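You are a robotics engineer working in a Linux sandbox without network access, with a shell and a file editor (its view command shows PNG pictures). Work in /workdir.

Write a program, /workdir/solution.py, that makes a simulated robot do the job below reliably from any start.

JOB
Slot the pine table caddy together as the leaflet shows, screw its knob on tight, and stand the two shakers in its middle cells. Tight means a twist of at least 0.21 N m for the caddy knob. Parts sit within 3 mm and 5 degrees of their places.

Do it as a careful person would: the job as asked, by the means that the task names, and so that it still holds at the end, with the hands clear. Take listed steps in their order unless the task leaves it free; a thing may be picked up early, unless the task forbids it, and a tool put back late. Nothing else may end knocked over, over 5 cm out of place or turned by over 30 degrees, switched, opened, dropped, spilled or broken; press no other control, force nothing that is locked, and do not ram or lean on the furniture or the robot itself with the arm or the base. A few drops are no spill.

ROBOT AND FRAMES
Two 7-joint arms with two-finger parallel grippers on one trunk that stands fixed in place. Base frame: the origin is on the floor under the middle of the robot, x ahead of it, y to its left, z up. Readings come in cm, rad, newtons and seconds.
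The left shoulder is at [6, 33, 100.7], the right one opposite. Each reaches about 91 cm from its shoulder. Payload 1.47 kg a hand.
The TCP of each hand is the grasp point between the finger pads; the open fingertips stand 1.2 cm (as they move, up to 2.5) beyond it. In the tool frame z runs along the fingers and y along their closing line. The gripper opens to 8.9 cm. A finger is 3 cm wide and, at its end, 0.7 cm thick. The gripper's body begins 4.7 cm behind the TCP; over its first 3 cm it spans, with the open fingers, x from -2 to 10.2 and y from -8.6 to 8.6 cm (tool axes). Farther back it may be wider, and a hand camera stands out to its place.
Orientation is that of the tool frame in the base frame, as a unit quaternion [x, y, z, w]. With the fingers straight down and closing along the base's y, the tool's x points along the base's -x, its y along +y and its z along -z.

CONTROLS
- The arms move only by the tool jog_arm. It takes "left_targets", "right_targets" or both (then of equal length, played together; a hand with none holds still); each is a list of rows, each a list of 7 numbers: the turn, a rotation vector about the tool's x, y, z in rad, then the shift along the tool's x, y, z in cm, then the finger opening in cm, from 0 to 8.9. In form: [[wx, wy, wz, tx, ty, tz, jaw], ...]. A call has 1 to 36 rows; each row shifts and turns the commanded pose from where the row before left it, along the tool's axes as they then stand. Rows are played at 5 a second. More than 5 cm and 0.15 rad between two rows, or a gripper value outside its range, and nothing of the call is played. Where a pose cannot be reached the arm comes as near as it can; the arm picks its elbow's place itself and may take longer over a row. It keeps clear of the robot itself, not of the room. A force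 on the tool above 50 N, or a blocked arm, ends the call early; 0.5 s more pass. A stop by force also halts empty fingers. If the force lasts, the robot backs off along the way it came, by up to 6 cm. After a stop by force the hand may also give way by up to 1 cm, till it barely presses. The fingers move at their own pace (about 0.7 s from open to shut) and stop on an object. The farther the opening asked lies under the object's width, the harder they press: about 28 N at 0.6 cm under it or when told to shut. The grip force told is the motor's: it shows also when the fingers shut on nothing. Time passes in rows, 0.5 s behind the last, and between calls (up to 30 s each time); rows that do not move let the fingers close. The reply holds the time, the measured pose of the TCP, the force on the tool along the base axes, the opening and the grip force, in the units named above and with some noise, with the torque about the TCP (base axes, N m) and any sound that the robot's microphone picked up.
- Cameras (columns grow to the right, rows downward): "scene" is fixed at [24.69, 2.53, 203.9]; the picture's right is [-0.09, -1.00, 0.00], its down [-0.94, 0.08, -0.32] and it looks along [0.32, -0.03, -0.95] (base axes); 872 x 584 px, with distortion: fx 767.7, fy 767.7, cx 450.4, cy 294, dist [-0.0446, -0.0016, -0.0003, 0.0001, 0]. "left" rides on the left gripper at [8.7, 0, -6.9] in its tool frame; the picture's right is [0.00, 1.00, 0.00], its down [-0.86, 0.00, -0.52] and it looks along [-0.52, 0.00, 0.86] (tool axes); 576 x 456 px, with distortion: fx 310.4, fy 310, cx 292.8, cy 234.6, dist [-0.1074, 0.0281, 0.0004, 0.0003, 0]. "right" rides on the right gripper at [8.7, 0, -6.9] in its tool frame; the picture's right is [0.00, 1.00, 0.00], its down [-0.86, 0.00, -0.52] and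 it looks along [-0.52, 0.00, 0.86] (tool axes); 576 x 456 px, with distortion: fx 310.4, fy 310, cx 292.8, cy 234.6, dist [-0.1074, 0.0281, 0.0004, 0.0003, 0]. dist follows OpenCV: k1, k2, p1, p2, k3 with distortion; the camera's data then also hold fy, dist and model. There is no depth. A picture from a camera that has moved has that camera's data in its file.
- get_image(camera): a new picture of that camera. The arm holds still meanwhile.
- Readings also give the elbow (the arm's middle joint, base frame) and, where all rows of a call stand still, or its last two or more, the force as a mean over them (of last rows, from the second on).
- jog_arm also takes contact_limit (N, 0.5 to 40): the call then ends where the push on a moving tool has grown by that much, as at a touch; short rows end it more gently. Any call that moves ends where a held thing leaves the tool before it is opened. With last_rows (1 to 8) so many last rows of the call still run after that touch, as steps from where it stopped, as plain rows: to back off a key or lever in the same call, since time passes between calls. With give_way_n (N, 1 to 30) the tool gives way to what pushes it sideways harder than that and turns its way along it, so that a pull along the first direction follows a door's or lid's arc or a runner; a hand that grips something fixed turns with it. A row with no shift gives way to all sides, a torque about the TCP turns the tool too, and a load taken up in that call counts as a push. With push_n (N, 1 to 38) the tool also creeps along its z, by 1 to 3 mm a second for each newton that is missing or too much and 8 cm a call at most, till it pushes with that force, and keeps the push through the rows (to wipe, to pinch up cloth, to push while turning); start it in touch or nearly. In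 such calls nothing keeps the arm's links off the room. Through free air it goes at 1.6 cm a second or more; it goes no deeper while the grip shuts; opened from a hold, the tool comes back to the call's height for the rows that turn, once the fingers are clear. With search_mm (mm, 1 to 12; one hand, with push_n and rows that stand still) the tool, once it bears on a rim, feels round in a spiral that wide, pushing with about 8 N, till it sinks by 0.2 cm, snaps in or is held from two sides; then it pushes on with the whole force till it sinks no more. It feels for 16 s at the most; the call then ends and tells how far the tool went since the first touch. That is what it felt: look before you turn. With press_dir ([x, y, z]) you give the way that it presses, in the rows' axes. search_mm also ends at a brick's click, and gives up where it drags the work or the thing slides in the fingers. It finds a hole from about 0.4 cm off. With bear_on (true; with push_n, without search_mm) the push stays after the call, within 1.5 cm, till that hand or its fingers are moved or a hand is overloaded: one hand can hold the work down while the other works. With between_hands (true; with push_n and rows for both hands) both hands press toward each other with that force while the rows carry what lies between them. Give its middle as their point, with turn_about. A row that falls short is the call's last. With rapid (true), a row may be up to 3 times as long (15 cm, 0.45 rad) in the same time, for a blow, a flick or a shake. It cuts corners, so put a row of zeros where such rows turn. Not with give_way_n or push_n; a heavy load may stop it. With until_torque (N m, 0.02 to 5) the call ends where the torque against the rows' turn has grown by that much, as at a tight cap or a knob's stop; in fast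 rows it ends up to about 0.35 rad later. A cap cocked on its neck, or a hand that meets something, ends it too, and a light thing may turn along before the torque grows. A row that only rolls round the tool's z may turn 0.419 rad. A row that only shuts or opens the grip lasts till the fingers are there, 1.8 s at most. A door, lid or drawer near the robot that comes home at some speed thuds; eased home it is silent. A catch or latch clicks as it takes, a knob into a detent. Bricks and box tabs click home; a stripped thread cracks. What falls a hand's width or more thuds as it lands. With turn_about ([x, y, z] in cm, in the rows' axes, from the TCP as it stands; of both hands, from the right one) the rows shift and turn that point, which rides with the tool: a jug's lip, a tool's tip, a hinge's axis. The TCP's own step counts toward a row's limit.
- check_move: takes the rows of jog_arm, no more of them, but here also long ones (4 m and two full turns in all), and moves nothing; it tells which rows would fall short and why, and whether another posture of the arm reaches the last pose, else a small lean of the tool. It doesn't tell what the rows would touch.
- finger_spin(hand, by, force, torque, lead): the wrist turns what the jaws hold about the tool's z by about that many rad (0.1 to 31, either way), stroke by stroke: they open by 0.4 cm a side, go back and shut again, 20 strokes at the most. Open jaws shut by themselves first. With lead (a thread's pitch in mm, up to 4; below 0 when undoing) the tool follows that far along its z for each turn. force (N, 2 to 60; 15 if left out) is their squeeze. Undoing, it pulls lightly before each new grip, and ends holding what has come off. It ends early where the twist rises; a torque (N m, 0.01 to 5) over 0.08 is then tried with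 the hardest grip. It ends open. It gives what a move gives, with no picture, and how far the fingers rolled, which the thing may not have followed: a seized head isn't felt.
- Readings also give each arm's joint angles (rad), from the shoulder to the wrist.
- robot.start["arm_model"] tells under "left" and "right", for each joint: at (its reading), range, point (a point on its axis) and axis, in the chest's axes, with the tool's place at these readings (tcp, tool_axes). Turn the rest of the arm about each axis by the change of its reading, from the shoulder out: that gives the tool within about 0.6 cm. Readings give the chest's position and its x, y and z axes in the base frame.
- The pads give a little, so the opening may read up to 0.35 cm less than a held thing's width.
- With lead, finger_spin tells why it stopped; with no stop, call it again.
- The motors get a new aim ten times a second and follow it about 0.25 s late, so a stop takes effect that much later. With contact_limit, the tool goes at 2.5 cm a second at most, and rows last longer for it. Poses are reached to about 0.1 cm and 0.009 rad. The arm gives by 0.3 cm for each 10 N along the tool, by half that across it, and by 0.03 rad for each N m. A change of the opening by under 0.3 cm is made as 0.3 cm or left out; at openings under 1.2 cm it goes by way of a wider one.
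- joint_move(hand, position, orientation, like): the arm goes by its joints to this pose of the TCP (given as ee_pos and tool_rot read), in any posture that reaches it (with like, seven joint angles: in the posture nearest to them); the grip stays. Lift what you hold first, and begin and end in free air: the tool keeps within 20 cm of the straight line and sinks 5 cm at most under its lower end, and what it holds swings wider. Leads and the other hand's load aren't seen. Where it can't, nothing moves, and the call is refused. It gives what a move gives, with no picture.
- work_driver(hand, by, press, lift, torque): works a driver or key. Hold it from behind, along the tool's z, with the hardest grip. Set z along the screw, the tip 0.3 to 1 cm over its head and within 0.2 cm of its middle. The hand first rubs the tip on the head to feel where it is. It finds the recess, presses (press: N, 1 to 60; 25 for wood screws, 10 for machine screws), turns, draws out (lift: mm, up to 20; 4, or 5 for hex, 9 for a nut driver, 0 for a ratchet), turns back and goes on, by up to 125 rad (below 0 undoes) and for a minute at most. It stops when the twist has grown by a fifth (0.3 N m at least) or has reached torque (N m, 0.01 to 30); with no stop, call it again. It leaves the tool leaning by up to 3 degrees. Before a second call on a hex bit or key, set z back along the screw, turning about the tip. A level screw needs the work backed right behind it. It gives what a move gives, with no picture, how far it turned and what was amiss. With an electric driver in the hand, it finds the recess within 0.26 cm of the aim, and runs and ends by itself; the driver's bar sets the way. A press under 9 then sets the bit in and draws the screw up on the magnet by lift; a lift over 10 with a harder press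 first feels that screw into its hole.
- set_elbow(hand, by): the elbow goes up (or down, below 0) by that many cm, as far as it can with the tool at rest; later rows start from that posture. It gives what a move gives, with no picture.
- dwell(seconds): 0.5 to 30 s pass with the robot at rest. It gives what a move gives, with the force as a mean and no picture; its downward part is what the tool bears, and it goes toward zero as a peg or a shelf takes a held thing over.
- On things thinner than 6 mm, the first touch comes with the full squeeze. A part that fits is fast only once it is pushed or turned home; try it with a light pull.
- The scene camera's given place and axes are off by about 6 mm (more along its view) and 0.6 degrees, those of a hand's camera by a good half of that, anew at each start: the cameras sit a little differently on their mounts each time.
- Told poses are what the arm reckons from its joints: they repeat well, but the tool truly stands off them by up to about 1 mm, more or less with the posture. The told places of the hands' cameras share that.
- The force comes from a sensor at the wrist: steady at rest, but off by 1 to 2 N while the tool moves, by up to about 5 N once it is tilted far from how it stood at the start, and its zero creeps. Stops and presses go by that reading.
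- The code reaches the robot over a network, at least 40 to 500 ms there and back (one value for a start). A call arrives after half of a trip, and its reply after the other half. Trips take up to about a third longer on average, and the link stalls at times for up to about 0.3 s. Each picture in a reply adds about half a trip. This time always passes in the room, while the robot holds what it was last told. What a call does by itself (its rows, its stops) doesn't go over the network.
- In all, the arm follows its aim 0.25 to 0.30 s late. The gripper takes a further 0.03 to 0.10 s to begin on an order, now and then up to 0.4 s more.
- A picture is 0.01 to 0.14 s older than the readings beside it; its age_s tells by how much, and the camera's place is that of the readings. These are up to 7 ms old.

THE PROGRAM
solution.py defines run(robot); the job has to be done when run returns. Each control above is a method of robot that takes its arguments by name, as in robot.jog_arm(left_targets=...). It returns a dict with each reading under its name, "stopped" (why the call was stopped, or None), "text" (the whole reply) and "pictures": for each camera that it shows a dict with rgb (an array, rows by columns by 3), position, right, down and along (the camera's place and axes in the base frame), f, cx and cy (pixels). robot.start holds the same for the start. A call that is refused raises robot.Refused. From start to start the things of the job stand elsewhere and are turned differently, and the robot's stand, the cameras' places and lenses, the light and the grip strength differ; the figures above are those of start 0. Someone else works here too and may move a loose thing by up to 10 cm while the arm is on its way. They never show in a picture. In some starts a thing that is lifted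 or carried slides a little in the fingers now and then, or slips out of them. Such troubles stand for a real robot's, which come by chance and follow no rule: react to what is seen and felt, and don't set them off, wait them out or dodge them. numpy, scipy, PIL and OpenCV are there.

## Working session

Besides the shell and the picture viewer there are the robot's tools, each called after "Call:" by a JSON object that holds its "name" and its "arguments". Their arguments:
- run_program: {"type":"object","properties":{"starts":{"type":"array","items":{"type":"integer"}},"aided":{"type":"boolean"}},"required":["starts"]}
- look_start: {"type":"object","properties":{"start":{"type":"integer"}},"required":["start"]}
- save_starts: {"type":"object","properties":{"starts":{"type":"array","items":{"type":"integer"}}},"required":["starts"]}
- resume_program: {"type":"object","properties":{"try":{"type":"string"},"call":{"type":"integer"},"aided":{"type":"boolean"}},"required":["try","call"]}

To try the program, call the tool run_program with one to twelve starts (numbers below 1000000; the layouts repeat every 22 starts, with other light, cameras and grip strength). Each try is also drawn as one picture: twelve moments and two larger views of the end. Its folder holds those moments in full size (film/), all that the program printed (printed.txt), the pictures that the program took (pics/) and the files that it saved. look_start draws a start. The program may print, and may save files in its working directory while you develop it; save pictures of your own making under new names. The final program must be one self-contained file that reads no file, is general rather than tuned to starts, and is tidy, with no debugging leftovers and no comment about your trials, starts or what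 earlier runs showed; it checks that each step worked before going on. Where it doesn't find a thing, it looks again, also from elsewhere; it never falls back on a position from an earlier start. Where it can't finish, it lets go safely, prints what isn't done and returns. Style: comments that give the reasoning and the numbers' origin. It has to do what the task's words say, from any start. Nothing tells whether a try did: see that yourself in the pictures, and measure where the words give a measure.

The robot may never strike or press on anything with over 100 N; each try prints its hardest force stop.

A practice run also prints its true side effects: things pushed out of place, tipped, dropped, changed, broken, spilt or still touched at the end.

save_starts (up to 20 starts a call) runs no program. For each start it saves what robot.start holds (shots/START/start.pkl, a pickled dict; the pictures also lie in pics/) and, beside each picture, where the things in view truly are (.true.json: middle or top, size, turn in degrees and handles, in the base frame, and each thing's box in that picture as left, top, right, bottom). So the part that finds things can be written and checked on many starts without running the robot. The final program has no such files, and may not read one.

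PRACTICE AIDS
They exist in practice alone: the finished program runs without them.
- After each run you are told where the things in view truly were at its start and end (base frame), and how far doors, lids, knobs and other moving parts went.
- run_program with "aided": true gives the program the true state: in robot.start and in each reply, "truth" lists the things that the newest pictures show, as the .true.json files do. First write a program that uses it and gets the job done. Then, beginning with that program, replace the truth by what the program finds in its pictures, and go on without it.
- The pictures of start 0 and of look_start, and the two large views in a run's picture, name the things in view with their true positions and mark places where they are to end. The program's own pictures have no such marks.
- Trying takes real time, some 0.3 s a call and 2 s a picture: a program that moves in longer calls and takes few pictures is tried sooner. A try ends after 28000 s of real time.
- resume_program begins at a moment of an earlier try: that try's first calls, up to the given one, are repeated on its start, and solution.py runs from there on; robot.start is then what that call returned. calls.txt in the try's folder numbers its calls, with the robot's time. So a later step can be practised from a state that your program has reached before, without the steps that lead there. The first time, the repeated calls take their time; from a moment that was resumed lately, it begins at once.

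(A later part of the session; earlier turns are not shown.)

```bash
cd /workdir; cat src/50_arm.py src/60_crew.py
```

```text
# ---------------------------------------------------------------- the arms

# From the arm model: TCP to wrist along and across the tool; the two long links, and how far
# each is kinked from the axis that it rolls about.
HAND_LENGTH, WRIST_OFFSET = 24.7, 7.6
UPPER_ARM, FOREARM, KINKS = 29.77, 35.12, vec(10.2, 12.7) * DEG
STRETCH = UPPER_ARM + FOREARM - 1.5     # the elbow is never made quite straight
CAMERA = vec(8.7, 0, -6.9)              # in the tool frame
CAMERA_TILT = 31 * DEG                  # the tool's tilt at which the camera looks straight down


class Dropped(Trouble):
    """A held thing has left the fingers."""

    def __init__(self, body):
        super().__init__(f"the {body.name} slipped out of the fingers")
        self.body = body


class Refusal(Trouble):
    """The robot didn't take an order."""


class Arm:
    def __init__(self, robot, side):
        self.robot, self.side, self.sign = robot, side, 1 if side == "left" else -1
        start = robot.start
        model = start["arm_model"][side]
        chest = Frame(start["chest position"], np.array(start["chest axes"]).T)
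        self.q0, self.limits = np.array(model["at"]), np.array(model["range"]).T
        self.joints, self.axes = chest.out(model["point"]), unit(model["axis"] @ chest.R.T)
        self.tool0 = chest @ Frame(model["tcp"], np.array(model["tool_axes"]).T)
        self.shoulder = self.joints[0]
        aside = self.shoulder + vec(44, 16 * self.sign, 0)     # beside the work, above all of it
        self.rest = Frame(aside, tool_axes(self.azimuth(aside), 15 * DEG))
        self.tool, self.mount = Frame(), Frame()    # measured pose; the camera's mounting error
        self.pinch = Frame(parent=self.tool)        # a held thing rides with this and may slide
        self.held, self.other = None, None
        self.taken_at = None                        # the tool's pose when it took what it holds
        self.jaw, self.jaw_sent = OPEN, None        # the opening asked for
        self.read(start)

    def read(self, reply):
        turn = Rotation.from_quat(reply[self.side + "_tool_rot"]).as_matrix()
        self.tool.put(Frame(reply[self.side + "_ee_pos"], turn))
        self.q = np.array(reply[self.side + "_joint angles"])
        self.gap = reply[self.side + "_finger_gap"]

    # -- what the arm can reach

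    def links(self, q):
        """The tool's pose, and each joint's axis and place."""
        link, axes, points = Frame(), [], []
        for joint, axis, angle in zip(self.joints, self.axes, q - self.q0):
            axes.append(link.R @ axis)
            points.append(link.out(joint))
            R = rot(axis * angle)
            link = link @ Frame(joint - R @ joint, R)
        return link @ self.tool0, np.array(axes), np.array(points)

    def solve(self, pose):
        """Joint angles, elbow and wrist for a pose (or a stack), with the elbow straight up. The
        wrist is bent down or sideways if that takes at most 2 rad of forearm roll, else up."""
        down, up = self._solve(pose, 1), self._solve(pose, -1)
        return [np.where(np.abs(down[0][..., 4:5]) < 2, a, b) for a, b in zip(down, up)]

    def posture(self, pose):
        return self.solve(pose)[0]

    def _solve(self, pose, bend):
        x, z = pose.R[..., 0], pose.R[..., 2]
        flange = pose.t - HAND_LENGTH * z - self.shoulder
        offset = square_to(unit(flange * [1, 1, 0]) + EZ, z)
        for _ in range(5):      # the wrist's place and the forearm's direction depend on each other
            wrist = flange - WRIST_OFFSET * offset
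            cosine = (dot(wrist, wrist) - UPPER_ARM ** 2 - FOREARM ** 2) / (2 * UPPER_ARM * FOREARM)
            elbow = np.arccos(np.clip(cosine, -1, 1))
            lift = (np.arccos(unit(wrist)[..., 2]) - KINKS[0]
                    - np.arctan2(FOREARM * np.sin(elbow), UPPER_ARM + FOREARM * np.cos(elbow)))
            elbow += KINKS.sum()
            ahead, pitch = unit(wrist * [1, 1, 0]), (lift + elbow)[..., None]
            forearm = np.sin(pitch) * ahead + np.cos(pitch) * EZ
            offset = unit(offset + 2 * bend * square_to(forearm, z))
        under = np.cos(pitch) * ahead - np.sin(pitch) * EZ
        mirror = -self.sign
        q = np.stack([mirror * heading(ahead), lift, 0 * lift, elbow,
                      mirror * angle_about(forearm, under, bend * square_to(z, forearm)),
                      bend * np.arccos(np.clip(dot(forearm, z), -1, 1)),
                      mirror * angle_about(z, offset, x)], -1)
        upper = lift[..., None] + KINKS[0]
        return (q, self.shoulder + UPPER_ARM * (np.sin(upper) * ahead + np.cos(upper) * EZ),
                self.shoulder + wrist)

    def follow(self, q, poses):
        """The joint angles after a path, or None if it comes near a joint's limit or a straight
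        wrist, where the arm would wind itself up. The arm moves its joints as little as it can."""
        weights = vec(1, 1, 1, 30, 30, 30)      # 1 rad counts as 30 cm
        low, high = self.limits + [[0.12], [-0.12]]
        for pose in [*poses, poses[-1]]:
            now, axes, points = self.links(q)
            J = (np.c_[np.cross(axes, now.t - points), axes] * weights).T
            miss = weights * np.r_[pose.t - now.t, rotvec(pose.R @ now.R.T)]
            q = q + J.T @ np.linalg.solve(J @ J.T + 0.3 * np.eye(6), miss)
            if abs(q[5]) < 0.15 or np.any((q < low) | (q > high)):
                return None
        return q

    def azimuth(self, point):
        return heading(point - self.shoulder)

    def spare(self, pose):
        """How much farther (cm) the arm could stretch at this pose."""
        z = pose.R[..., 2]
        flange = pose.t - HAND_LENGTH * z - self.shoulder
        return STRETCH - norm(flange - WRIST_OFFSET * square_to(flange, z), axis=-1)

    def twist(self, pose):
        """How far the hand is turned from having its camera on the side away from the shoulder."""
        return wrap(heading(np.cross(EZ, pose.R[:, 1])) - self.azimuth(pose.t))

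    def strain(self, poses, rise=0.0):
        """How awkward each pose and the way up from it are for this arm; infinite if too much."""
        low = poses if isinstance(poses, Frame) else stack(poses)
        both = stack([low, low.moved(EZ * np.reshape(rise, (-1, 1)))])
        (q, _, wrist), spare = self.solve(both), self.spare(both)
        roll, bend, turn = q[..., 4], q[..., 5], q[..., 6]
        camera_up, fingers_up = low.R[:, 2, 0], low.R[:, 2, 2]
        # How far hand and wrist reach toward the other arm's half of the table.
        crossing = (0.02 * np.maximum(10 - self.sign * low.t[:, 1], 0)
                    + 0.08 * np.maximum(5 - self.sign * wrist[..., 1], 0))
        cost = (0.3 * np.maximum(3 - spare, 0) + (turn / 1.9) ** 4 + 0.25 * roll ** 2 + 3 * (bend < 0)
                + (0.35 / np.maximum(np.abs(bend), 0.17)) ** 3 + (1 + fingers_up) ** 2 + crossing)
        bad = ((spare < -0.3) | (np.abs(turn) > 2.6) | (np.abs(bend) < 0.12) | (bend < -1.4)
               | (q[..., 3] > 2.9) | (camera_up < -0.6) | (fingers_up > 0.1))
        return np.where(bad, np.inf, cost).max(0)

    def path(self, a, b):
        """Close poses from a to b, turning the way that keeps the last joint within its range."""
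        yaws = [self.azimuth(p.t) + self.twist(p) for p in (a, b)]
        a, b = (Frame(p.t, spin(-yaw) @ p.R) for p, yaw in zip((a, b), yaws))
        distance, angle = a.apart(b)
        n = int(max(distance / 1.5, angle / (6 * DEG), abs(yaws[1] - yaws[0]) / (6 * DEG))) + 1
        poses = [(a.toward(b, s), yaws[0] + s * (yaws[1] - yaws[0])) for s in np.arange(1, n + 1) / n]
        return [self.leaned(Frame(p.t, spin(yaw) @ p.R)) for p, yaw in poses]

    def leaned(self, pose):
        """The pose, leaned toward the shoulder as far as it takes to bring it within reach."""
        axis = spin(self.azimuth(pose.t)) @ -EY
        for _ in range(40):
            if self.spare(pose) >= -0.3:
                break
            pose = Frame(pose.t, rot(axis * DEG) @ pose.R)
        return pose

    def balls(self, *poses, gap=None):
        """Hand, wrist and forearm as balls in the base frame: at these poses, or as they are."""
        hand = hand_balls(round(self.gap if gap is None else gap, 1))
        elbows, wrists = self.solve(stack(poses))[1:] if poses else self.links(self.q)[2][3:5, None]
        forearm = [np.c_[wrists + s * (elbows - wrists), np.full(len(wrists), radius)]
                   for s, radius in ((0, 6.5), (0.25, 5.5), (0.5, 5.5), (0.75, 5.5))]
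        return np.vstack([pose.carry(hand) for pose in poses or [self.tool]] + forearm)

    def load(self, *poses):
        """The held thing as balls: with the tool at these poses, or as it is."""
        if not self.held:
            return np.zeros((0, 4))
        return np.vstack([(p @ self.in_hand()).carry(self.held.balls) for p in poses or [self.tool]])

    def swept(self, *poses, gap=None):
        return np.vstack([self.balls(*poses, gap=gap), self.load(*poses)])

    def in_hand(self):
        return self.pinch @ self.held

    # -- moving

    def call(self, control, **arguments):
        try:
            reply = getattr(self.robot, control)(**arguments)
        except self.robot.Refused as refusal:
            raise Refusal(f"{control} was refused: {refusal}") from None
        self.read(reply)
        self.other.read(reply)
        stopped = reply["stopped"] or ""
        if "left the tool" in stopped and control == "jog_arm":
            self.call("dwell", seconds=0.6)     # the fingers need that long to close on nothing
        for arm in (self, self.other):
            if arm.held and arm.gap < 0.25:
                raise Dropped(arm.let_go())
        return stopped

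    def play(self, rows, **options):
        """Play rows of (turn, shift); returns why they were stopped, if they were."""
        if self.jaw != self.jaw_sent:       # a row of its own lasts till the fingers are there
            rows = [np.zeros(6), *rows]
        rows, self.jaw_sent = [[*map(float, row), float(self.jaw)] for row in rows], self.jaw
        for first in range(0, len(rows), 36):
            stopped = self.call("jog_arm", **{self.side + "_targets": rows[first:first + 36]}, **options)
            if stopped:
                return stopped
        return ""

    def rows(self, leg, pace):
        """Rows along a list of poses, starting and ending gently."""
        turn = 0.1 if self.held else 0.14       # a row may turn 0.15 rad
        effort = np.cumsum([0] + [max(np.divide(a.apart(b), (pace, turn))) + 1e-9
                                  for a, b in zip(leg, leg[1:])])
        steps = [0.5] + [1] * int(np.ceil(effort[-1] - 1.25)) + [0.5, 0.25] if effort[-1] > 0.6 else [1]
        marks = np.interp(np.cumsum(steps) / sum(steps) * effort[-1], effort, np.arange(len(leg)))
        index = np.minimum(marks.astype(int), len(leg) - 2)
        poses = [leg[0]] + [leg[i].toward(leg[i + 1], m - i) for i, m in zip(index, marks)]
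        moves = [a.inverse() @ b for a, b in zip(poses, poses[1:])]
        return [np.r_[rotvec(move.R), move.t] for move in moves]

    def move(self, *legs, pace=None, **options):
        """Go through poses, or lists of poses that are passed without slowing down."""
        rows, at = [], self.tool.world()
        for leg in legs:
            leg = [at, *(leg if isinstance(leg, list) else [leg])]
            rows += self.rows(leg, pace or (3.0 if self.held else 4.5))
            at = leg[-1]
        # A row at rest lets the arm, which follows 0.3 s late, arrive before it is read.
        return self.play(rows + [np.zeros(6)], **options)

    def go(self, *legs, **options):
        """A move through free air that has to arrive."""
        goal = legs[-1][-1] if isinstance(legs[-1], list) else legs[-1]
        stopped = self.move(*legs, **options)
        if "passed its limit" in stopped:
            raise Trouble(f"the {self.side} hand met something: {stopped}")
        if not self.at(goal) and self.at(goal, 1.5, 6 * DEG):
            stopped = self.move(goal, **options)
        if not self.at(goal):
            raise Trouble(f"the {self.side} hand didn't arrive: {stopped or 'it fell short'}")

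    def at(self, pose, distance=0.35, angle=1.3 * DEG):
        return np.all(np.less(self.tool.apart(pose), (distance, angle)))

    def feel(self, goal, force, pace=0.3, enough=0.0):
        """Go straight on till something resists; returns how much of the way is left.

        The force reading wavers while the tool moves, so a stop with more than `enough` of
        the way left counts only if a second try gets no farther.
        """
        way, left = unit(goal.t - self.tool.t), np.inf
        for _ in range(5):
            stopped = self.move(goal, pace=pace, contact_limit=force)
            before, left = left, (goal.t - self.tool.t) @ way
            if not stopped or left <= enough or before - left < 0.1:
                break
        return left

    def swing_to(self, pose, like=None):
        """Go by the joints, as a rule into the elbow-up posture; only for poses in free air."""
        like = self.posture(pose) if like is None else like
        self.call("joint_move", hand=self.side, position=pose.t.tolist(), like=like.tolist(),
                  orientation=Rotation.from_matrix(pose.R).as_quat().tolist())

    def busy(self):
        return self.held or self.jaw == 0

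    def set_jaw(self, opening):
        self.jaw, self.jaw_sent = opening, None
        self.play([])

    def hold(self, body, point):
        """Note that the body is in the fingers, which touch it round this point."""
        pose = body.world()
        self.pinch.put(Frame(point, self.tool.R), self.tool)
        body.put(pose, self.pinch)
        self.pinch.t[1] = 0     # the fingers have centred it
        self.held, self.taken_at = body, self.tool.world()
        body.home, body.tipped = None, False

    def let_go(self):
        body, self.held = self.held, None
        body.put(body.world())
        return body

    def look(self):
        picture = self.robot.get_image(camera=self.side)["pictures"][self.side]
        hands = [Body("hand", hand_shapes(round(a.gap, 1)), a.tool.t, a.tool.R) for a in (self, self.other)]
        return View(picture, self.mount, hands)


def camera_pose(target, yaw, slope, distance, raised=0.0):
    """The tool pose that puts the camera `distance` from a target, seeing it `slope` from the
    vertical toward `yaw`, and `raised` above the picture's middle, clear of the fingers."""
    R = tool_axes(yaw, CAMERA_TILT + slope - raised)
    return Frame(target - distance * tool_axes(yaw, slope)[:, 2] - R @ CAMERA, R)


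# ---------------------------------------------------------------- getting about and looking

SAFE = 1.5      # room kept round hand and load while they travel
APART = 2.5     # room kept between the two arms


class NoWay(Trouble):
    """A hand is boxed in."""


def between(a, b):
    """The least room between two sets of balls."""
    b = b[(np.abs(b[:, :3] - a[:, :3].mean(0)) < np.ptp(a[:, :3], axis=0) + 20).all(1)]
    return (cdist(a[:, :3], b[:, :3]) - a[:, 3:] - b[:, 3]).min(initial=20.0)


class Crew:
    """Both arms, moving among the things of the scene and keeping the scene up to date."""

    def __init__(self, robot):
        self.scene = Scene()
        self.arms = left, right = Arm(robot, "left"), Arm(robot, "right")
        left.other, right.other = right, left
        self.worker = None      # the arm that last took something
        self.making_way = False
        self.doubtful = set()   # things that someone may have moved
        self.fallen = set()     # things that have slipped out of the fingers
        self.failures, self.dice = 0, np.random.default_rng(0)

    def whim(self, *shape):
        """Chance costs that grow with a step's failures, so that a new try isn't the same one."""
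        return self.dice.random(shape) * min(self.failures, 3)

    def ways(self, arm, start, goal, detour):
        """Ways between two poses, the short ones first, each as (up, across, down) poses.
        A detour draws the hand back toward its shoulder at one end or both."""
        inward = spin(arm.azimuth(goal.t)) @ -EX
        yield [], [start, goal], []
        for back, on in [(0, 0)] + [(0, 12), (12, 0), (12, 12), (20, 20)] * detour:
            for rise in np.arange(0, 26, 1.5):
                height = max(start.t[2], goal.t[2]) + rise
                a, b = (p.moved(EZ * (height - p.t[2])) for p in (start, goal))
                across = [a] + [a.moved(back * inward)] * bool(back) + [b.moved(on * inward)]
                across += [goal.moved(on * inward), goal] * bool(on)
                yield ([start, a] * int(height > start.t[2] + 0.05), across,
                       [b, goal] * int(height > goal.t[2] + 0.05 and not on))

    def route(self, arm, goal, detour=False):
        """The first way to a pose that keeps clear of things and of the other arm, as
        (legs up and across, leg down); None if there is none."""
        start = arm.tool.world()
        ignore = self.scene.family(arm.held) if arm.held else []
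        other = arm.other.swept()
        apart = min(APART, between(arm.swept(start), other) - 0.2)
        crossings = 0
        for way in self.ways(arm, start, goal, detour):
            up, across, down = ([arm.path(a, b) for a, b in zip(p, p[1:])] for p in way)
            if self.scene.clearance(arm.swept(*sum(across, [arm.leaned(way[1][0])])), ignore) >= SAFE:
                if between(arm.swept(*sum(up + across + down, [])[::-2]), other) > apart:
                    return up + across, down
                crossings += 1
                if crossings > 1 and not detour:
                    break
        return None

    def free_way(self, arm, goal):
        """A route for which the other hand has made way if it had to and could."""
        way = self.route(arm, goal)
        if not way and self.make_way(arm.other):
            way = self.route(arm, goal)
        way = way or self.route(arm, goal, True)
        if not way:
            raise NoWay(f"there is no free way for the {arm.side} hand")
        return way

    def make_way(self, arm):
        """Withdraw a hand unless it is busy or is itself being waited for."""
        if arm.busy() or self.making_way:
            return False
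        self.making_way = True
        try:
            self.withdraw(arm)
            return True
        except NoWay:
            return False
        finally:
            self.making_way = False

    def travel(self, arm, goal, jaw=None):
        """Take a hand to a pose, in a posture from which it can go on."""
        if jaw is not None and not arm.held:
            arm.jaw = jaw
        if arm.at(goal, 0.1, 0.5 * DEG) and arm.jaw == arm.jaw_sent:
            return
        over, down = self.free_way(arm, goal)
        # The elbow drifts with every move, so an empty hand takes the chance to set it right.
        q = arm.follow(arm.q, sum(over + down, []))
        if q is None or not arm.held and np.abs(q - arm.posture(goal)).max() > 0.8:
            if self.swing_over(arm, goal):
                over, down = self.free_way(arm, goal)
        arm.go(*over)
        if down:
            arm.go(*down)

    def swing_over(self, arm, goal):
        """Go by the joints to a pose high over the goal; says whether that could be done."""
        scene, start = self.scene, arm.tool.world()
        ignore = scene.family(arm.held) if arm.held else []
        # Such a move may sink 5 cm under its lower end, and what is held hangs farther down.
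        height = max(b.top() for b in scene.besides(ignore)) + 9 + 9 * bool(arm.held)
        start, high = (arm.leaned(p.moved(EZ * max(height - p.t[2], 0))) for p in (start, goal))
        inward = spin(arm.azimuth(goal.t)) @ -EX
        ends = [high.moved(back * inward) for back in (0, 5, -5, 12)]
        rise = arm.path(arm.tool.world(), start)
        first = arm.follow(arm.q, rise)
        first = arm.q if first is None else first
        for end, cost in zip(ends, arm.strain(ends)):
            postures = np.linspace(first, arm.posture(end), 11)
            poses = [arm.links(q)[0] for q in postures]
            if cost == np.inf or scene.clearance(arm.swept(*poses[1:]), ignore) < SAFE + 1:
                continue
            near = between(arm.swept(*rise, *poses), arm.other.swept()) < APART + 1
            if near and not self.make_way(arm.other):
                continue
            if not arm.at(start, 1, 5 * DEG):
                arm.move(rise)
            # A swing that would dip or bulge too far to be allowed is made in two halves.
            dip = min(start.t[2], end.t[2]) - min(pose.t[2] for pose in poses)
            with contextlib.suppress(Refusal):
                if dip > 4 or norm(poses[5].t - (start.t + end.t) / 2) > 17:
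                    arm.swing_to(poses[5], postures[5])
                arm.swing_to(end)
                return True
        return False

    def withdraw(self, arm):
        """Send a hand out of the way; with a load, over where that came from, so that it would
        fall on the table if it slipped."""
        if arm.held:
            low = (arm.load(arm.taken_at) @ vec(0, 0, 1, -1)).min()
            self.travel(arm, arm.leaned(arm.taken_at.moved(EZ * (self.scene.top() + 12 - low))))
        else:
            self.travel(arm, arm.rest, OPEN)

    # -- looking

    def vantage(self, arm, target, slopes, distance, avoid=None, merit=lambda eye: 1):
        """The best pose to see a point from, as (cost, pose).

        avoid: balls to keep away from; merit: how good a place is for the camera, from 0 to 1.
        """
        choices = list(itertools.product(range(-75, 76, 15), slopes, (0, 4, 8), (7, 18)))
        poses = [camera_pose(target, arm.azimuth(target) + turn * DEG, slope * DEG, distance + extra, up * DEG)
                 for turn, slope, extra, up in choices]
        costs = arm.strain(poses) + self.whim(len(poses)) + [
            0.1 * extra + 0.03 * (abs(slope - slopes[0]) + up) for _, slope, extra, up in choices]
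        best = np.inf, None
        for i in np.argsort(costs):
            if costs[i] >= best[0]:
                break
            cost = costs[i] + 8 * (1 - merit(poses[i].out(CAMERA)))
            if cost < best[0] and self.is_free(arm, poses[i], avoid):
                best = cost, poses[i]
        return best

    def is_free(self, arm, pose, avoid=None):
        balls = arm.balls(pose, gap=OPEN)
        return (self.scene.clearance(balls) > SAFE + 0.3
                and (avoid is None or between(balls, avoid) > APART + 0.5))

    def look(self, arm):
        """A picture. Loose things that should show in it and don't are noted as doubtful."""
        scene, view = self.scene, arm.look()
        for body in (*scene.shakers, scene.knob):
            if body in scene.known and not body.parent and colour_match([view], body, scene.known, 1) < 0.15:
                self.doubtful.add(body)
        return view

    def look_at(self, target, slopes, distance):
        """Bring the camera that gets there best to a view of a point; returns its arm, if any."""
        options = [(*self.vantage(arm, target, slopes, distance), arm) for arm in self.arms if not arm.held]
        _, pose, arm = min(options, key=lambda option: option[0])
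        if pose is None:
            return None
        self.travel(arm, pose, OPEN)
        self.worker = None
        return arm

    def sees(self, body, views, wide=1.0):
        """Whether the body, with what it rides on, shows about where it is believed to be.
        If so, the belief is corrected."""
        root = body.chain()[-1]
        group = self.scene.family(root)
        before = [Frame(b.t, b.R) for b in group]
        if self.scene.settle(root, views, wide) > SHOWN and (
                body is root or self.scene.judge([body], views) > 0.8 * SHOWN):
            return True
        for b, pose in zip(group, before):
            b.put(b.parent.world() @ pose if b.parent else pose, b.parent)
        return False

    def overview(self, spots):
        """Pictures straight down; each spot is the camera's place in the cutting board's axes."""
        views, self.worker = [], None
        for arm in self.arms:
            if arm.held and spots:
                self.withdraw(arm)
        for x, y, height in spots:
            arm = self.arms[int(y < 0)]
            arm = arm.other if arm.held else arm
            pose = arm.leaned(camera_pose(self.scene.mat.out((x, y, 0)), 0, 0, height))
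            if arm.strain([pose], -1) < np.inf:
                self.travel(arm, pose, OPEN)
                views.append(arm.look())
        return views

    def locate(self, body, views):
        """Find a thing anew: in the given views from above, else in others from nearer by."""
        scene, views, fallen = self.scene, list(views), body in self.fallen
        scene.forget(body)
        # Telling how a fallen thing leans takes pictures from places that aren't in one line.
        x, y, _ = np.clip(scene.mat.into(body.middle()), (-8, -30, 0), (0, 30, 0))
        rounds = [[(x - 11, y, 33), (x + 2, y, 33)] * fallen, [(-3, 9, 33), (-12, -9, 33)],
                  [(-8, 42, 38), (-8, -44, 38)], [(-13, 14, 33), (2, -22, 33)]]
        for k, spots in enumerate(rounds):
            views = views[:2 * fallen or 2 * (k == 0)] + self.overview(spots)
            score = views and (scene.find(body, views) or (fallen or k == 3) and is_turned(body)
                               and scene.find(body, views, True))
            if score:
                # What shows poorly is confirmed from close by, and from another side.
                near = score < 1.8 * SHOWN and self.look_at(body.middle(), (15, 0, 30), 21)
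                if not near or self.sees(body, [near.look()], 0.7):
                    return self.fallen.discard(body)
                scene.forget(body)
        raise Trouble(f"the {body.name} is nowhere to be seen")

    def lose(self, body):
        self.scene.forget(body)
        self.fallen.add(body)

    def take_stock(self):
        """Look over the whole table, and find what isn't where it was."""
        scene = self.scene
        views = self.overview([(-9, 19, 43), (-9, -22, 43)])
        things = [scene.floor, scene.long_rack, scene.short_rack, *scene.shakers, scene.knob, *scene.boards]
        loose = [b for b in things if b.parent is None]
        unseen = [b for b in loose if b in scene.known and not self.sees(b, views)]
        # What has fallen comes first, as it may hide something that hasn't moved at all.
        for body in sorted(loose, key=lambda b: (b not in self.fallen, b in unseen)):
            needed = body not in (scene.long_rack, scene.short_rack) or scene.family(body)[1:]
            if body not in scene.known or body in unseen and needed and not self.sees(body, views):
                for other in unseen:
                    if other is not body and is_turned(other) and not self.sees(other, views):
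                        scene.forget(other)
                self.locate(body, views)
        self.doubtful.clear()

    def survey(self):
        """Find the cutting board and the kit, and calibrate both hand cameras on them."""
        scene = self.scene
        # From 43 cm up, two pictures cover all of the table that the arms can work on.
        for x, y in ((60, 6), (56, -6), (56, 18)):
            for arm in self.arms:
                arm.swing_to(camera_pose(vec(x, y + 22 * arm.sign, 75), 0, 0, 43))
            views = [arm.look() for arm in self.arms]
            if scene.find_mat(views) and all(
                    scene.find(b, views) for b in (scene.floor, scene.long_rack, scene.short_rack)):
                break
        else:
            raise Trouble("the cutting board with the kit on it is nowhere to be seen")
        # Tilting and rolling a hand tells its camera's error from that of the things' places.
        for arm in self.arms:
            self.withdraw(arm.other)
            toward = arm.azimuth(scene.floor.t)
            place = scene.floor.t + spin(toward) @ vec(-14, 0, 21.5)
            poses = [Frame(place + 3 * EZ * bool(roll), tool_axes(toward, tilt * DEG) @ spin(roll * DEG))
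                     for tilt, roll in ((22, 80), (12, 0), (22, -80))]
            _, aslant = self.vantage(arm, scene.floor.t, (30, 25, 35), 30)
            for pose in poses + [aslant] * bool(aslant):
                self.travel(arm, arm.leaned(pose), OPEN)
                views.append(arm.look())
        if scene.calibrate(views) < 1.5 * SHOWN:
            raise Trouble("the pictures don't agree with each other")
        for body in (*scene.shakers, scene.knob):
            scene.forget(body)
        for body in (*scene.shakers, scene.knob):
            self.locate(body, views[:2])
```

```bash
cd /workdir; sed -n 1,300p src/70_handling.py
```

```text
# ---------------------------------------------------------------- taking and placing

SLIDE = vec(0.4, 0.03, 0.4, 0.5 * DEG, 5 * DEG, 0.5 * DEG)  # of a thing between the pads
ROLL = vec(0, 0, 0, 2 * DEG, 0, 2 * DEG)                    # a thick thing may also roll there
OTHER_ARM = vec(0.25, 0.25, 0.25, 0.004, 0.004, 0.004)      # how far the two arms disagree
HAND_OVER = 8.0                                             # its cost, beside those of grips

# A way to hold a thing: tool pose, the point between the pads, its width there, the opening,
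# and the side from which the hand comes.
Grip = collections.namedtuple("Grip", "pose point width opening cost away", defaults=[EZ])
# A pose for a thing, with the height over it from which it has to go straight down.
Goal = collections.namedtuple("Goal", "pose entry cost")


def upright_grips(body):
    """From above: a shaker by its cap, the knob by its bulb, the floor by its post."""
    # The pads reach 2.4 cm beyond the TCP. Only the tips take a cap, so that the palm stays
    # above the knob when the shaker stands in its cell.
    tcp, height, width, tilts = {
        "knob": (6.1, 5.8, 3.1, (0, 10, 20, 30)),
        "caddy floor": (7.4, 6.5, 0.6, (10, 20, 30, 40)),
    }.get(body.name, (SHAKER_HEIGHT + 0.3, 8.5, 3.5, (0, 8, 16, 24, 32)))
    point = body.world().out(EZ * height)
    for yaw, tilt, room in itertools.product(range(0, 360, 15), tilts, (2.4, 1.2)):
        R = tool_axes(yaw * DEG, tilt * DEG)
        yield Grip(Frame(point - (tcp - height) * R[:, 2], R), point, width, width + room, 0.6 / room)


def lying_grips(body):
    """Across a lying knob or shaker, near its top; the tips reach just past its axis. Where it
    has fallen against something, also farther along. Places are (height, width, cost)."""
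    places = ([(5.8, 3.1, 0), (2.9, 1.65, 4), (0.9, 2.35, 5)] if body.shapes is KNOB
              else [(6.0, 3.8, 0), (8.3, 3.5, 3), (3.5, 3.9, 3), (1.5, 3.95, 4)])
    pose = body.world()
    for (height, width, extra), side, (skew, bank), tilt, back, shift, room in itertools.product(
            places, (0, 180), ((0, 0), (-12, 0), (12, 0), (0, -14), (0, 14)),
            (-30, -20, -10, 0, 15, 30), (1.3, 1.8), (0, -0.7, 0.7), (2.2, 1.2)):
        # Banking lifts one finger over the cutting board's rim.
        R = rot(pose.R[:, 2] * bank * DEG) @ tool_axes(heading(pose.R[:, 2]) + (side + skew) * DEG, tilt * DEG)
        point = pose.out(EZ * height)
        cost = extra + 0.6 / room + 0.06 * abs(skew + bank) + 0.7 * abs(shift) + 1.5 * (back - 1.3)
        yield Grip(Frame(point - R @ vec(shift, 0, back), R), point, width, width + room, cost)


def top_grips(board):
    """By the faces, over the middle of the upper edge, with the camera looking along it."""
    pose, (_, half, height) = board.world(), board.high
    for side, tilt, x in itertools.product((0, 180), range(10, 41, 5), (0, -1, -2.5, -4)):
        along = pose.R @ spin(side * DEG)
        tool = Frame(pose.t + along @ vec(x, 0, height - 0.6), along @ tool_axes(0, tilt * DEG))
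        yield Grip(tool, tool.out(1.2 * EZ), 2 * half, 2 * half + 2.4, 0.01 * abs(tilt - 25) - 0.2 * x,
                   -tool.R[:, 2] if board.tipped else EZ)


def rim_grips(board):
    """By the faces, anywhere round the rim."""
    length, half, height = board.high
    for turn, side in itertools.product((0, 90, 180, 270), (0, 180)):
        rim = board.world() @ Frame(board.pivot, rot(EY * turn * DEG) @ spin(side * DEG))
        span, out = (height / 2, length) if turn % 180 else (length, height / 2)
        for x, tilt, depth, room in itertools.product(
                np.linspace(2.2 - span, span - 2.2, int(span) // 2 * 2 - 1), (-30, -10, 10, 30, 50),
                (0.5, -0.7), (2.4, 1.2)):
            tool = rim @ Frame((x, 0, out - depth), tool_axes(0, tilt * DEG))
            cost = 1.5 + 0.1 * abs(x) + 0.01 * abs(tilt - 10) - 0.5 * depth + 0.6 / room
            yield Grip(tool, tool.out(1.5 * EZ), 2 * half, 2 * half + room, cost, -tool.R[:, 2])


def flat_grips(board):
    """Across a board that lies on a face, from edge to edge; the tips reach nearly through."""
    pose, (length, half, height) = board.world(), board.high
    face = pose.R @ rot(-EX * np.sign(pose.R[2, 1]) * np.pi / 2)     # its z is the upper face's
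    for x, side, (tilt, bank), reach, room in itertools.product(
            [x for x in (0, -3.4, 3.4, -6.8, 6.8, -10.2, 10.2) if abs(x) < length], (0, 180),
            itertools.product((0, -12, 12, -25, 25), (0, -12, 12)), (0.7, -0.15, -0.35), (2.2, 1.1)):
        low = TAB * (board.shapes is SIDE_RAIL and abs(x) != 6.8)
        width, depth = height - low, 2 * half + reach
        R = face @ rot(EX * bank * DEG) @ tool_axes(side * DEG, tilt * DEG)
        # Aslant, one finger has to go deeper for the other to catch, and a corner leads.
        depth += width / 2 * abs(np.sin(bank * DEG)) - 1.5 * abs(np.sin(tilt * DEG))
        tips = pose.out((x, 0, low + width / 2)) + (half - depth) * face[:, 2]
        cost = (0.6 / (2 * half + reach) + 0.05 * abs(tilt) + 0.1 * abs(bank) + 0.6 / room
                + 0.3 * abs(abs(x) - 6.8))      # out of the middle, which the other hand will take
        yield Grip(Frame(tips - fingertip(width) * R[:, 2], R), tips - 0.3 * R[:, 2], width,
                   min(width + room, OPEN), cost, -R[:, 2])


def grips(body):
    """The ways to take a thing that leave it room in front of the palm."""
    if body.shapes is FLOOR:
        return list(upright_grips(body))
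    if is_turned(body):
        ways = upright_grips(body) if stands(body) else lying_grips(body)
    else:
        ways = [*top_grips(body), *rim_grips(body), *flat_grips(body)] if body.tipped else top_grips(body)
    return [g for g in ways if (body.distance(g.pose.out(PALM[:, :3])) - PALM[:, 3]).min() > 0.2]


def carried(grip, move):
    """The grip, moved along with what it is on."""
    away = grip.away if grip.away is EZ else move.R @ grip.away
    return grip._replace(pose=move @ grip.pose, point=move.out(grip.point), away=away)


def over_top(pose, body):
    """The tool's pose raised till the fingertips can pass over the body."""
    tips = (pose.carry(hand_balls(1.0)) @ vec(0, 0, 1, -1)).min()
    return pose.moved(EZ * (body.top() + SAFE + 0.4 - tips))


def turns(pose, count):
    """The pose turned about the vertical through its origin, in equal steps."""
    return [Frame(pose.t, spin(2 * np.pi * k / count) @ pose.R, pose.parent) for k in range(count)]


class Handling(Crew):

    def __init__(self, robot):
        super().__init__(robot)
        self.shunned = []       # tool poses at which a grip has failed

    def crowding(self, arm, pose, gaps, ignore, away=EZ):
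        """How tight it is round a hand that comes in to this pose; infinite if too tight."""
        poses = [pose.moved(away * back) for back in (0, 2, 4)]
        if away is not EZ:
            poses += [pose.moved(5.5 * away + rise * EZ) for rise in (0, 3, 6)]
        room = self.scene.clearance(np.vstack([arm.balls(*poses, gap=gap) for gap in gaps]), ignore)
        return np.inf if room < 0.08 else 0.5 / (min(room, 2) + 0.2)

    def best_goal(self, arm, body, in_hand, width, goals, limit=np.inf):
        """The goal that suits an arm holding the body in this way, as (cost, goal)."""
        back, best = in_hand.inverse(), (limit, None)
        poses = [goal.pose.world() @ back for goal in goals]
        costs = (arm.strain(poses, [goal.entry + 1 for goal in goals]) + [goal.cost for goal in goals]
                 + self.whim(len(goals)))
        for i in np.argsort(costs)[:30]:
            if costs[i] + 0.2 >= best[0]:
                break
            cost = costs[i] + self.crowding(arm, poses[i], (width, width + 1.2), [body])
            if cost < best[0]:
                best = cost, goals[i]
        return best

    def onward(self, arm, body, grip, goals, limit=np.inf):
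        """The cost of bringing the body to a goal with this grip; infinite if over the limit."""
        in_hand = grip.pose.inverse() @ body.world()
        cost, goal = self.best_goal(arm, body, in_hand, grip.width, goals, limit)
        if not goal:
            return np.inf
        # If the arm can't follow the way there, it has to swing the load high up.
        way = arm.path(grip.pose, goal.pose.world().moved(EZ * goal.entry) @ in_hand.inverse())
        return cost + 3 * (arm.follow(arm.posture(grip.pose), way) is None)

    def plan(self, body, goals):
        """The arm and grip that suit both the thing's place and one of the goals, or None."""
        choices, options = grips(body), []
        hands = np.array([g.pose.carry(hand_balls(round(g.width, 1))) for g in choices])
        room = self.scene.room(hands[..., :3].reshape(-1, 3), [body]) - hands[..., 3].ravel()
        choices = list(itertools.compress(choices, room.reshape(len(hands), -1).min(1) > 0))
        failed = [sum(np.all(np.less(g.pose.apart(p), (2.5, 20 * DEG))) for p in self.shunned) for g in choices]
        for arm in self.arms * bool(choices):
            costs = arm.strain([g.pose for g in choices], 3) + self.whim(len(choices))
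            options += [(g.cost + 3 * f + cost, arm, g) for g, f, cost in zip(choices, failed, costs)]
        limit, best = 30.0, None
        for cost, arm, grip in sorted(options, key=lambda option: option[0]):
            if cost + 0.4 >= limit:
                break
            cost += self.crowding(arm, grip.pose, (grip.width, grip.opening), [body], grip.away)
            if cost + 0.2 < limit:
                cost += min(self.onward(arm, body, grip, goals, limit - cost - 0.1),
                            HAND_OVER if body.tipped and body in self.scene.boards else np.inf)
                if cost < limit:
                    limit, best = cost, (arm, grip)
        return best

    def take(self, body, goals):
        """Pick a thing up in a way that suits the goals. Returns the arm, or None if none does."""
        for _ in range(7):
            for arm in self.arms:
                if arm.held is body:
                    return arm
            if self.doubtful:
                self.take_stock()
            choice = self.plan(body, goals())
            if not choice:
                return None
            arm, grip = choice
            if arm is not self.worker:
                self.withdraw(arm.other)
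                self.worker = arm
            # Look once more with the fingers just clear of it: someone may have moved it meanwhile.
            before = body.world()
            if grip.away is EZ:
                self.travel(arm, arm.leaned(over_top(grip.pose, body)), OPEN)
            else:
                self.travel(arm, arm.leaned(grip.pose.moved(5.5 * grip.away)), grip.opening)
            if not self.sees(body, [self.look(arm)], 0.5 if body.tipped else 1.0):
                self.shunned.append(grip.pose)
                if body.parent is None:
                    self.scene.forget(body)
                self.take_stock()
                continue
            self.doubtful.discard(body)
            if np.all(np.less(body.world().apart(before), (0.8, 8 * DEG))):
                grip = carried(grip, body.world() @ before.inverse())
                if self.close_on(arm, grip):
                    arm.hold(body, grip.point)
                    arm.go(arm.leaned(arm.tool.moved(2.5 * EZ)), pace=1.5)
        raise Trouble(f"the {body.name} couldn't be taken")

    def close_on(self, arm, grip):
        """Come in round a thing and shut the fingers; says whether they have it."""
        hover = grip.pose.moved(grip.away * ((arm.tool.t - grip.pose.t) @ grip.away))
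        arm.jaw = grip.opening
        arm.go(arm.path(arm.tool.world(), arm.leaned(hover)))
        arm.move(arm.path(hover, grip.pose), pace=0.5, contact_limit=6)
        if arm.at(grip.pose, 0.3, 2 * DEG):
            arm.set_jaw(0)
            if -0.4 < arm.gap - grip.width < 0.3 and arm.gap > 0.3:
                return True
            arm.jaw = grip.opening
        arm.move(arm.path(arm.tool.world(), hover))
        self.shunned.append(grip.pose)
        return False

    def plan_meeting(self, giver, goals):
        """Where the other hand can take over the held board, as (giver's pose, taker's grip).
        It takes it so that it can go on to a goal; failing that, by an end, to hand it back."""
        scene, taker, board = self.scene, giver.other, giver.held
        offers, giving = [], giver.tool.carry(hand_balls(round(giver.gap + 1, 1)))
        for grip in grips(board):
            if grip.width < grip.opening - 2 < 2:
                room = between(giving, grip.pose.carry(hand_balls(round(grip.opening, 1))))
                in_hand = grip.pose.inverse() @ board.world()
                if room > 1:
                    cost, _ = self.best_goal(taker, board, in_hand, grip.width, goals)
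                    in_way = max(9 - norm(in_hand.out(board.high * EZ)), 0)
                    offers.append((grip.cost + 4 / min(room, 4) + min(cost, HAND_OVER + 2 + in_way),
                                   carried(grip, giver.tool.inverse())))
        # The board is tried in all attitudes, over the cutting board's near half, above the caddy.
        places = [scene.mat.out((x, 0, z)) * [1, 0, 1] + y * EY
                  for x in (-12, -5) for y in (-8, 0, 8, 16) for z in (17, 23)]
        attitudes = [spin(yaw * DEG) @ rot(EY * pitch * DEG) @ rot(EX * roll * DEG) for yaw, pitch, roll
                     in itertools.product(range(0, 360, 30), (0, -25, 25, -55, 55), range(0, 360, 30))]
        poses = stack([Frame(p - R @ board.pivot, R) @ giver.in_hand().inverse()
                       for p in places for R in attitudes])
        strains = giver.strain(poses) + 0.05 * (poses.t[:, 2] - scene.top())
        easy = np.argsort(strains)[:1500]
        poses, strains, options = Frame(poses.t[easy], poses.R[easy]), strains[easy], []
        for cost, grip in sorted(offers, key=lambda offer: offer[0])[:120]:
            costs = cost + strains + self.whim(len(easy)) + np.maximum(
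                *(taker.strain(poses @ grip.pose.moved(back * grip.away)) for back in (0, 8)))
            options += [(costs[i], Frame(poses.t[i], poses.R[i]), grip) for i in np.argsort(costs)[:8]]
        for cost, pose, grip in sorted(options, key=lambda option: option[0]):
            if cost == np.inf:
                break
            taking = pose @ grip.pose
            ready = taking @ Frame(-8 * EZ)
            giving = giver.swept(pose, pose @ Frame(-6 * EZ))
            coming = taker.balls(*(ready.moved(rise * EZ) for rise in (0, 4, 8, 12)), gap=grip.opening)
            if (scene.clearance(np.vstack([giving, coming, taker.balls(taking)]), [board]) > SAFE + 0.5
                    and between(coming, giver.swept(pose)) > APART + 0.3
                    and between(giver.balls(pose)[-4:], taker.balls(taking)) > APART
                    and between(giver.balls(pose), taker.balls(taking)[-4:]) > APART):
                return pose, grip
        raise Trouble(f"there is no way to pass the {board.name} to the other hand")

    def hand_over(self, giver, goals):
        """Pass the held board to the other hand; returns that arm."""
        taker, board = giver.other, giver.held
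        self.withdraw(taker)
        self.withdraw(giver)
        self.sight_held(giver, [giver.look()])
        board.tipped = True
        pose, grip = self.plan_meeting(giver, goals)
        grip = carried(grip, giver.in_hand().inverse())
        self.travel(giver, pose)
        self.travel(taker, (board.world() @ grip.pose) @ Frame(-8 * EZ), grip.opening)
        # The taker goes by its own camera, since the two arms don't quite agree.
        seen = new_board(board.name, board.shapes)
        seen.put(board.world())
        seen.tipped = True
        self.scene.known.remove(board)
        shown = self.sees(seen, [taker.look()], 0.7)
        self.scene.known.append(board)
        grip = carried(grip, seen.world())
        if not shown or not self.close_on(taker, grip):
            raise Trouble(f"the {taker.side} hand didn't get hold of the {board.name}")
        giver.let_go().put(seen.world())
        taker.hold(board, grip.point)
        giver.jaw = min(round(giver.gap + 2, 1), OPEN)
        giver.move(giver.path(giver.tool.world(), giver.tool @ Frame(-6 * EZ)), pace=1.5)
        self.withdraw(giver)
        self.worker = taker
        return taker

    def choose(self, arm, goals):
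        """The best of the goals for the thing as it now sits in the fingers."""
```

```bash
cd /workdir; sed -n 301,540p src/70_handling.py
```

```text
        _, goal = self.best_goal(arm, arm.held, arm.in_hand(), arm.gap, goals)
        if not goal:
            raise Trouble(f"the {arm.held.name} can't be brought to its place as it is held")
        return goal

    def sight_held(self, arm, views):
        """Find how the held thing sits in the fingers: it can slide and swing between the pads."""
        scene, body, pinch = self.scene, arm.held, arm.pinch
        others, results = scene.besides([body]), []
        if body is scene.floor:     # it hangs level, but turns about its round post
            for _ in range(2):
                sweep(views, [body], others, body, {2: (0.6, 0.15), 5: (8 * DEG, 0.5 * DEG)}, 30)
            scene.adjust(views, [body], {body: vec(0.15, 0.15, 0.3, DEG, DEG, 5 * DEG)})
            return scene.scores[body][0]
        before = Frame(pinch.t, pinch.R)
        for slant in (0, -12, 12, -24, 24):
            pinch.t, pinch.R = before.t.copy(), before.R @ rot(EY * slant * DEG)
            if arm.gap > 4.2:       # a board held by its edges may have squared itself to the pads
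                sweep(views, [body], others, pinch, {2: (0.6, 0.2), 3: (14 * DEG, DEG)}, 24)
            sweep(views, [body], others, pinch, {0: (1, 0.125), 2: (1, 0.125), 4: (6 * DEG, DEG)}, 24)
            scene.adjust(views, [body], {pinch: SLIDE + ROLL * (arm.gap > 1.5)})
            results.append((scene.scores[body][0], pinch.t, pinch.R))
            if results[-1][0] > 0.55:
                break
        score, pinch.t, pinch.R = max(results, key=lambda result: result[0])
        if score < 0.8 * SHOWN:
            pinch.t, pinch.R = before.t, before.R
        return score

    def release(self, arm):
        """Open the fingers as far as there is room, and rise clear of the thing."""
        body = arm.let_go()
        for room in (2.4, 1.8, 1.2):
            arm.jaw = round(arm.gap + room, 1)
            if self.scene.clearance(arm.balls(gap=arm.jaw), [body]) > 0.4:
                break
        start = arm.tool.world()
        arm.move(arm.path(start, over_top(start, body)), pace=1.5)
        arm.set_jaw(OPEN)

    def set_down(self, body, goals):
        """Carry a thing to one of some places on the table; says whether any could be reached."""
        arm = self.take(body, goals)
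        if not arm:
            return False
        goal = self.choose(arm, goals())

        def over(rise):
            return goal.pose.moved(EZ * rise) @ arm.in_hand().inverse()

        self.travel(arm, arm.leaned(over(2)))
        self.sight_held(arm, [self.look(arm)])
        arm.go(arm.leaned(over(1.7)))
        # The table is felt for, as the thing may have slid in the fingers unseen.
        if arm.feel(over(-1), 4, 0.4, 1.3) > 1.8:
            raise Trouble(f"the {body.name} met something above the table")
        self.release(arm)
        if stands(body):
            body.put(Frame(np.r_[body.t[:2], goal.pose.t[2]], swing(body.R[:, 2], EZ) @ body.R))
        if not self.sees(body, [self.look(arm)]):
            self.lose(body)
            self.take_stock()
        self.doubtful.discard(body)
        return True

    # -- fitting parts into the caddy

    def post_watcher(self, arm, goal):
        """Have the free hand watch from the side, where the working hand's camera is blind."""
        watcher, body, seat = arm.other, arm.held, goal.pose.world()
        target = seat.t + EZ * (goal.entry + 1)
        lowest = seat @ arm.in_hand().inverse()
        avoid = np.vstack([arm.swept(), arm.swept(lowest, lowest.moved(EZ * (goal.entry + 5)), gap=OPEN)])
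        hand = Body("hand", hand_shapes(round(arm.gap, 1)), lowest.t + EZ * (goal.entry + 0.5), lowest.R)
        foot = seat.out(body.balls[np.argsort(body.balls[:, 2])[:len(body.balls) // 3], :3] * [1, 1, 0.5])
        # The own camera looks along a board; for a round thing, toward the hand's far side.
        blind = unit((target - hand.out(CAMERA)) * [1, 1, 0]) if is_turned(body) else seat.R[:, 0]

        def merit(eye):
            end_on = abs(unit((target - eye) * [1, 1, 0]) @ blind)
            return 1 - 0.5 * hand.hides(eye, foot + EZ * (goal.entry + 0.5)).mean() - max(end_on - 0.7, 0)

        cost, pose = self.vantage(watcher, target, (45, 35, 55, 27), 25, avoid, merit)
        # A hand that already has a good view stays where it is.
        camera = watcher.tool @ Frame(CAMERA, rot(-EY * CAMERA_TILT))
        up, aside, ahead = camera.into(target)
        if (ahead < 35 and abs(aside) < 0.4 * ahead and -0.2 < up / ahead < 0.45 and watcher.jaw == OPEN
                and merit(camera.t) > 0.8 and self.is_free(watcher, watcher.tool, avoid)):
            return
        self.travel(watcher, pose or watcher.rest, OPEN)

    def sight_caddy(self, arm):
        """Locate the caddy with both cameras, in this arm's reckoning; returns the views."""
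        scene = self.scene
        views = own, side = self.look(arm), self.look(arm.other)
        caddy = scene.family(scene.floor)
        if not self.sees(scene.floor, [own], 0.7) and not self.sees(scene.floor, views):
            raise Trouble("the caddy isn't where it was")
        sweep([side], caddy, scene.known, side.slack, {0: (0.8, 0.1), 1: (0.8, 0.1), 2: (0.4, 0.4)}, 20)
        scene.adjust(views, caddy, {scene.floor: UPRIGHT, side.slack: OTHER_ARM})
        return views

    def line_up(self, arm, pose):
        """Look and correct till the held thing hangs at a pose given in the floor's axes."""
        scene, body = self.scene, arm.held

        def miss():
            ends = np.array([body.low, body.high]) * [1, 0, 1]
            return np.abs((body.world().out(ends) - pose.world().out(ends)) * [1, 1, 0.3]).max()

        for _ in range(4):
            views = self.sight_caddy(arm)
            if self.sight_held(arm, views) < 0.8 * SHOWN:
                raise Trouble(f"the {body.name} doesn't show in the fingers")
            scene.adjust(views, [*scene.family(scene.floor), body], {
                scene.floor: UPRIGHT, views[1].slack: OTHER_ARM, arm.pinch: SLIDE + ROLL * (arm.gap > 1.5)})
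            near = miss() < 0.2 and arm.at(pose.world() @ arm.in_hand().inverse(), 0.5)
            for _ in range(2 if near else 1):
                if miss() > 0.05:       # the joints have 0.75 mm of play each way
                    arm.go(arm.leaned(pose.world() @ arm.in_hand().inverse()), pace=1.5)
            if near:
                return

    def fit_in(self, body, goals, aside=0.0):
        """Lower a part into its place in the caddy; says whether any place could be reached.

        aside: how far outward it keeps till the last centimetre.
        """
        if self.is_in(body, goals):
            return True
        arm = self.take(body, lambda: goals)
        if not arm:
            return False
        for _ in range(3 * (body in self.scene.boards)):
            if self.best_goal(arm, body, arm.in_hand(), arm.gap, goals, 20)[1]:
                break
            arm = self.hand_over(arm, goals)
        goal = self.choose(arm, goals)
        seat = goal.pose
        out = unit(seat.t * [1, 1, 0]) * aside

        def over(rise, shift=out):
            return Frame(seat.t + EZ * rise + shift, seat.R, seat.parent)

        def tool(rise, shift=out):
            return over(rise, shift).world() @ arm.in_hand().inverse()

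        def lower(rise, shift, force=5):
            arm.feel(tool(rise, shift), force, 0.4 if goal.entry > 2 and force < 10 else 0.2, 0.5)
            return body.world().t[2] - seat.world().t[2]

        self.travel(arm, arm.leaned(tool(goal.entry + 2.2, 4 * out)))
        self.post_watcher(arm, goal)
        for attempt in range(3):
            self.line_up(arm, over(goal.entry + 0.5))
            if aside and lower(0.7, out) < 0.9:
                arm.go(tool(0.7, 0))
            shift = np.zeros(3)
            high = lower(-0.3, shift)
            # The post fits to within 1 mm. A part that stands on the rim is tried a bit to each side.
            for turn in range(0, 360, 60) if not aside else ():
                if abs(high - goal.entry) < 0.4:
                    shift = spin((turn + 30 * attempt) * DEG) @ EX * (0.13 + 0.04 * attempt)
                    for _ in range(2):
                        arm.move(tool(goal.entry + 0.5, shift))
                    high = lower(-0.3, shift)
            if 0.2 < high < goal.entry - 0.3 and not aside:     # it has gone in, but rubs
                high = lower(-0.3, shift, 12)
            if high < 0.35:
                self.release(arm)
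                body.put(seat.world())
                if not self.verify(arm, body, seat):
                    raise Trouble(f"the {body.name} doesn't sit in its place")
                return True
            start = arm.tool.world()
            arm.go(arm.path(start, start.moved(EZ * (goal.entry + 1 - high))), pace=1.5)
        raise Trouble(f"the {body.name} stops {high:.1f} cm above its place")

    def is_in(self, body, goals):
        """Whether an earlier try, or a fall, has left the part in its place, as a fresh look shows."""
        pose = body.world()
        seat = min((goal.pose for goal in goals), key=lambda seat: seat.world().apart(pose)[1])
        near = norm(seat.world().t - pose.t) < 1.3 and lean(body) < 10 * DEG
        if not near or any(arm.held is body for arm in self.arms):
            return False
        arm = self.look_at(body.middle(), (25, 35, 15), 21)
        return bool(arm) and self.verify(arm, body, seat)

    def offset(self, body, seat, views):
        """Measure how far a part is off its seat: (sideways, in height, slant); infinite if unseen."""
        scene = self.scene
        # The post leaves the knob only its height, and a shaker has nothing to be stuck on.
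        side, rise = 0.1 if body is scene.knob else 0.5, 0.1 if body in scene.shakers else 1.2
        sweep(views, [body], scene.known, body, {0: (side, 0.1), 1: (side, 0.1), 2: (rise, 0.1)}, 24)
        scene.adjust(views, [body], {body: np.r_[side / 2, side / 2, rise / 3, vec(6, 6, 2) * side * DEG]})
        if scene.judge([body], views) < 0.8 * SHOWN:
            return [np.inf] * 3
        ends = [body.pivot + s * EX * body.high * (not is_turned(body)) for s in (-1, 1)]
        shift = body.out(ends) - seat.out(ends)
        return norm(shift[:, :2], axis=1).max(), shift[:, 2].max(), angle_between(body.R[:, 2], seat.R[:, 2])

    def verify(self, arm, body, seat):
        """Check in pictures that a part sits in its place, pressing a board home that stands proud."""
        scene = self.scene
        # 3 mm and 5 degrees are allowed. A board that is down is held nearer than that by its
        # joints, so for boards the height decides. The knob is drawn down by its thread.
        limits = ((0.45, 0.2, 7 * DEG) if body in scene.boards else
                  (0.27, 0.27, 4.5 * DEG) if body in scene.shakers else (0.3, 0.6, 5 * DEG))
        body.put(body.world(), scene.floor)
        for _ in range(3):
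            body.home, body.play, body.tipped = Frame(seat.t, seat.R), JOINT_PLAY * (1 + 2 * is_turned(body)), False
            offset = self.offset(body, seat, self.sight_caddy(arm))
            if np.all(np.less(offset, limits)):
                return True
            if is_turned(body) or offset[0] == np.inf or not self.press(arm, body):
                break
        body.put(body.world())
        body.home, body.tipped = None, body in scene.boards
        return False

    def press(self, arm, board):
        """Press on a board's higher end with the shut fingers; says whether that could be done."""
        pose, (length, _, height) = board.world(), board.high
        end = np.sign(pose.R[2, 0]) * (5 if abs(pose.R[2, 0]) > 0.5 * DEG else 1.8)
        point, options = pose.out((end, 0, height)), []
        for side, tilt in itertools.product((90, 270), (0, 10, 20)):    # the tips lie across it
            R = tool_axes(heading(pose.R[:, 0]) + side * DEG, tilt * DEG)
            tool = Frame(point - fingertip(0) * R[:, 2], R)
            options.append((arm.strain([tool], 3)[0] + 0.03 * tilt + self.crowding(arm, tool, [0], [board]), tool))
        cost, tool = min(options, key=lambda option: option[0])
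        if cost == np.inf:
            return False
        self.travel(arm, tool.moved(2.5 * EZ), 0)
        arm.feel(tool.moved(-2 * EZ), 12, 0.3, 2)
        arm.move(tool.moved(4 * EZ))
        arm.set_jaw(OPEN)
        return True
```

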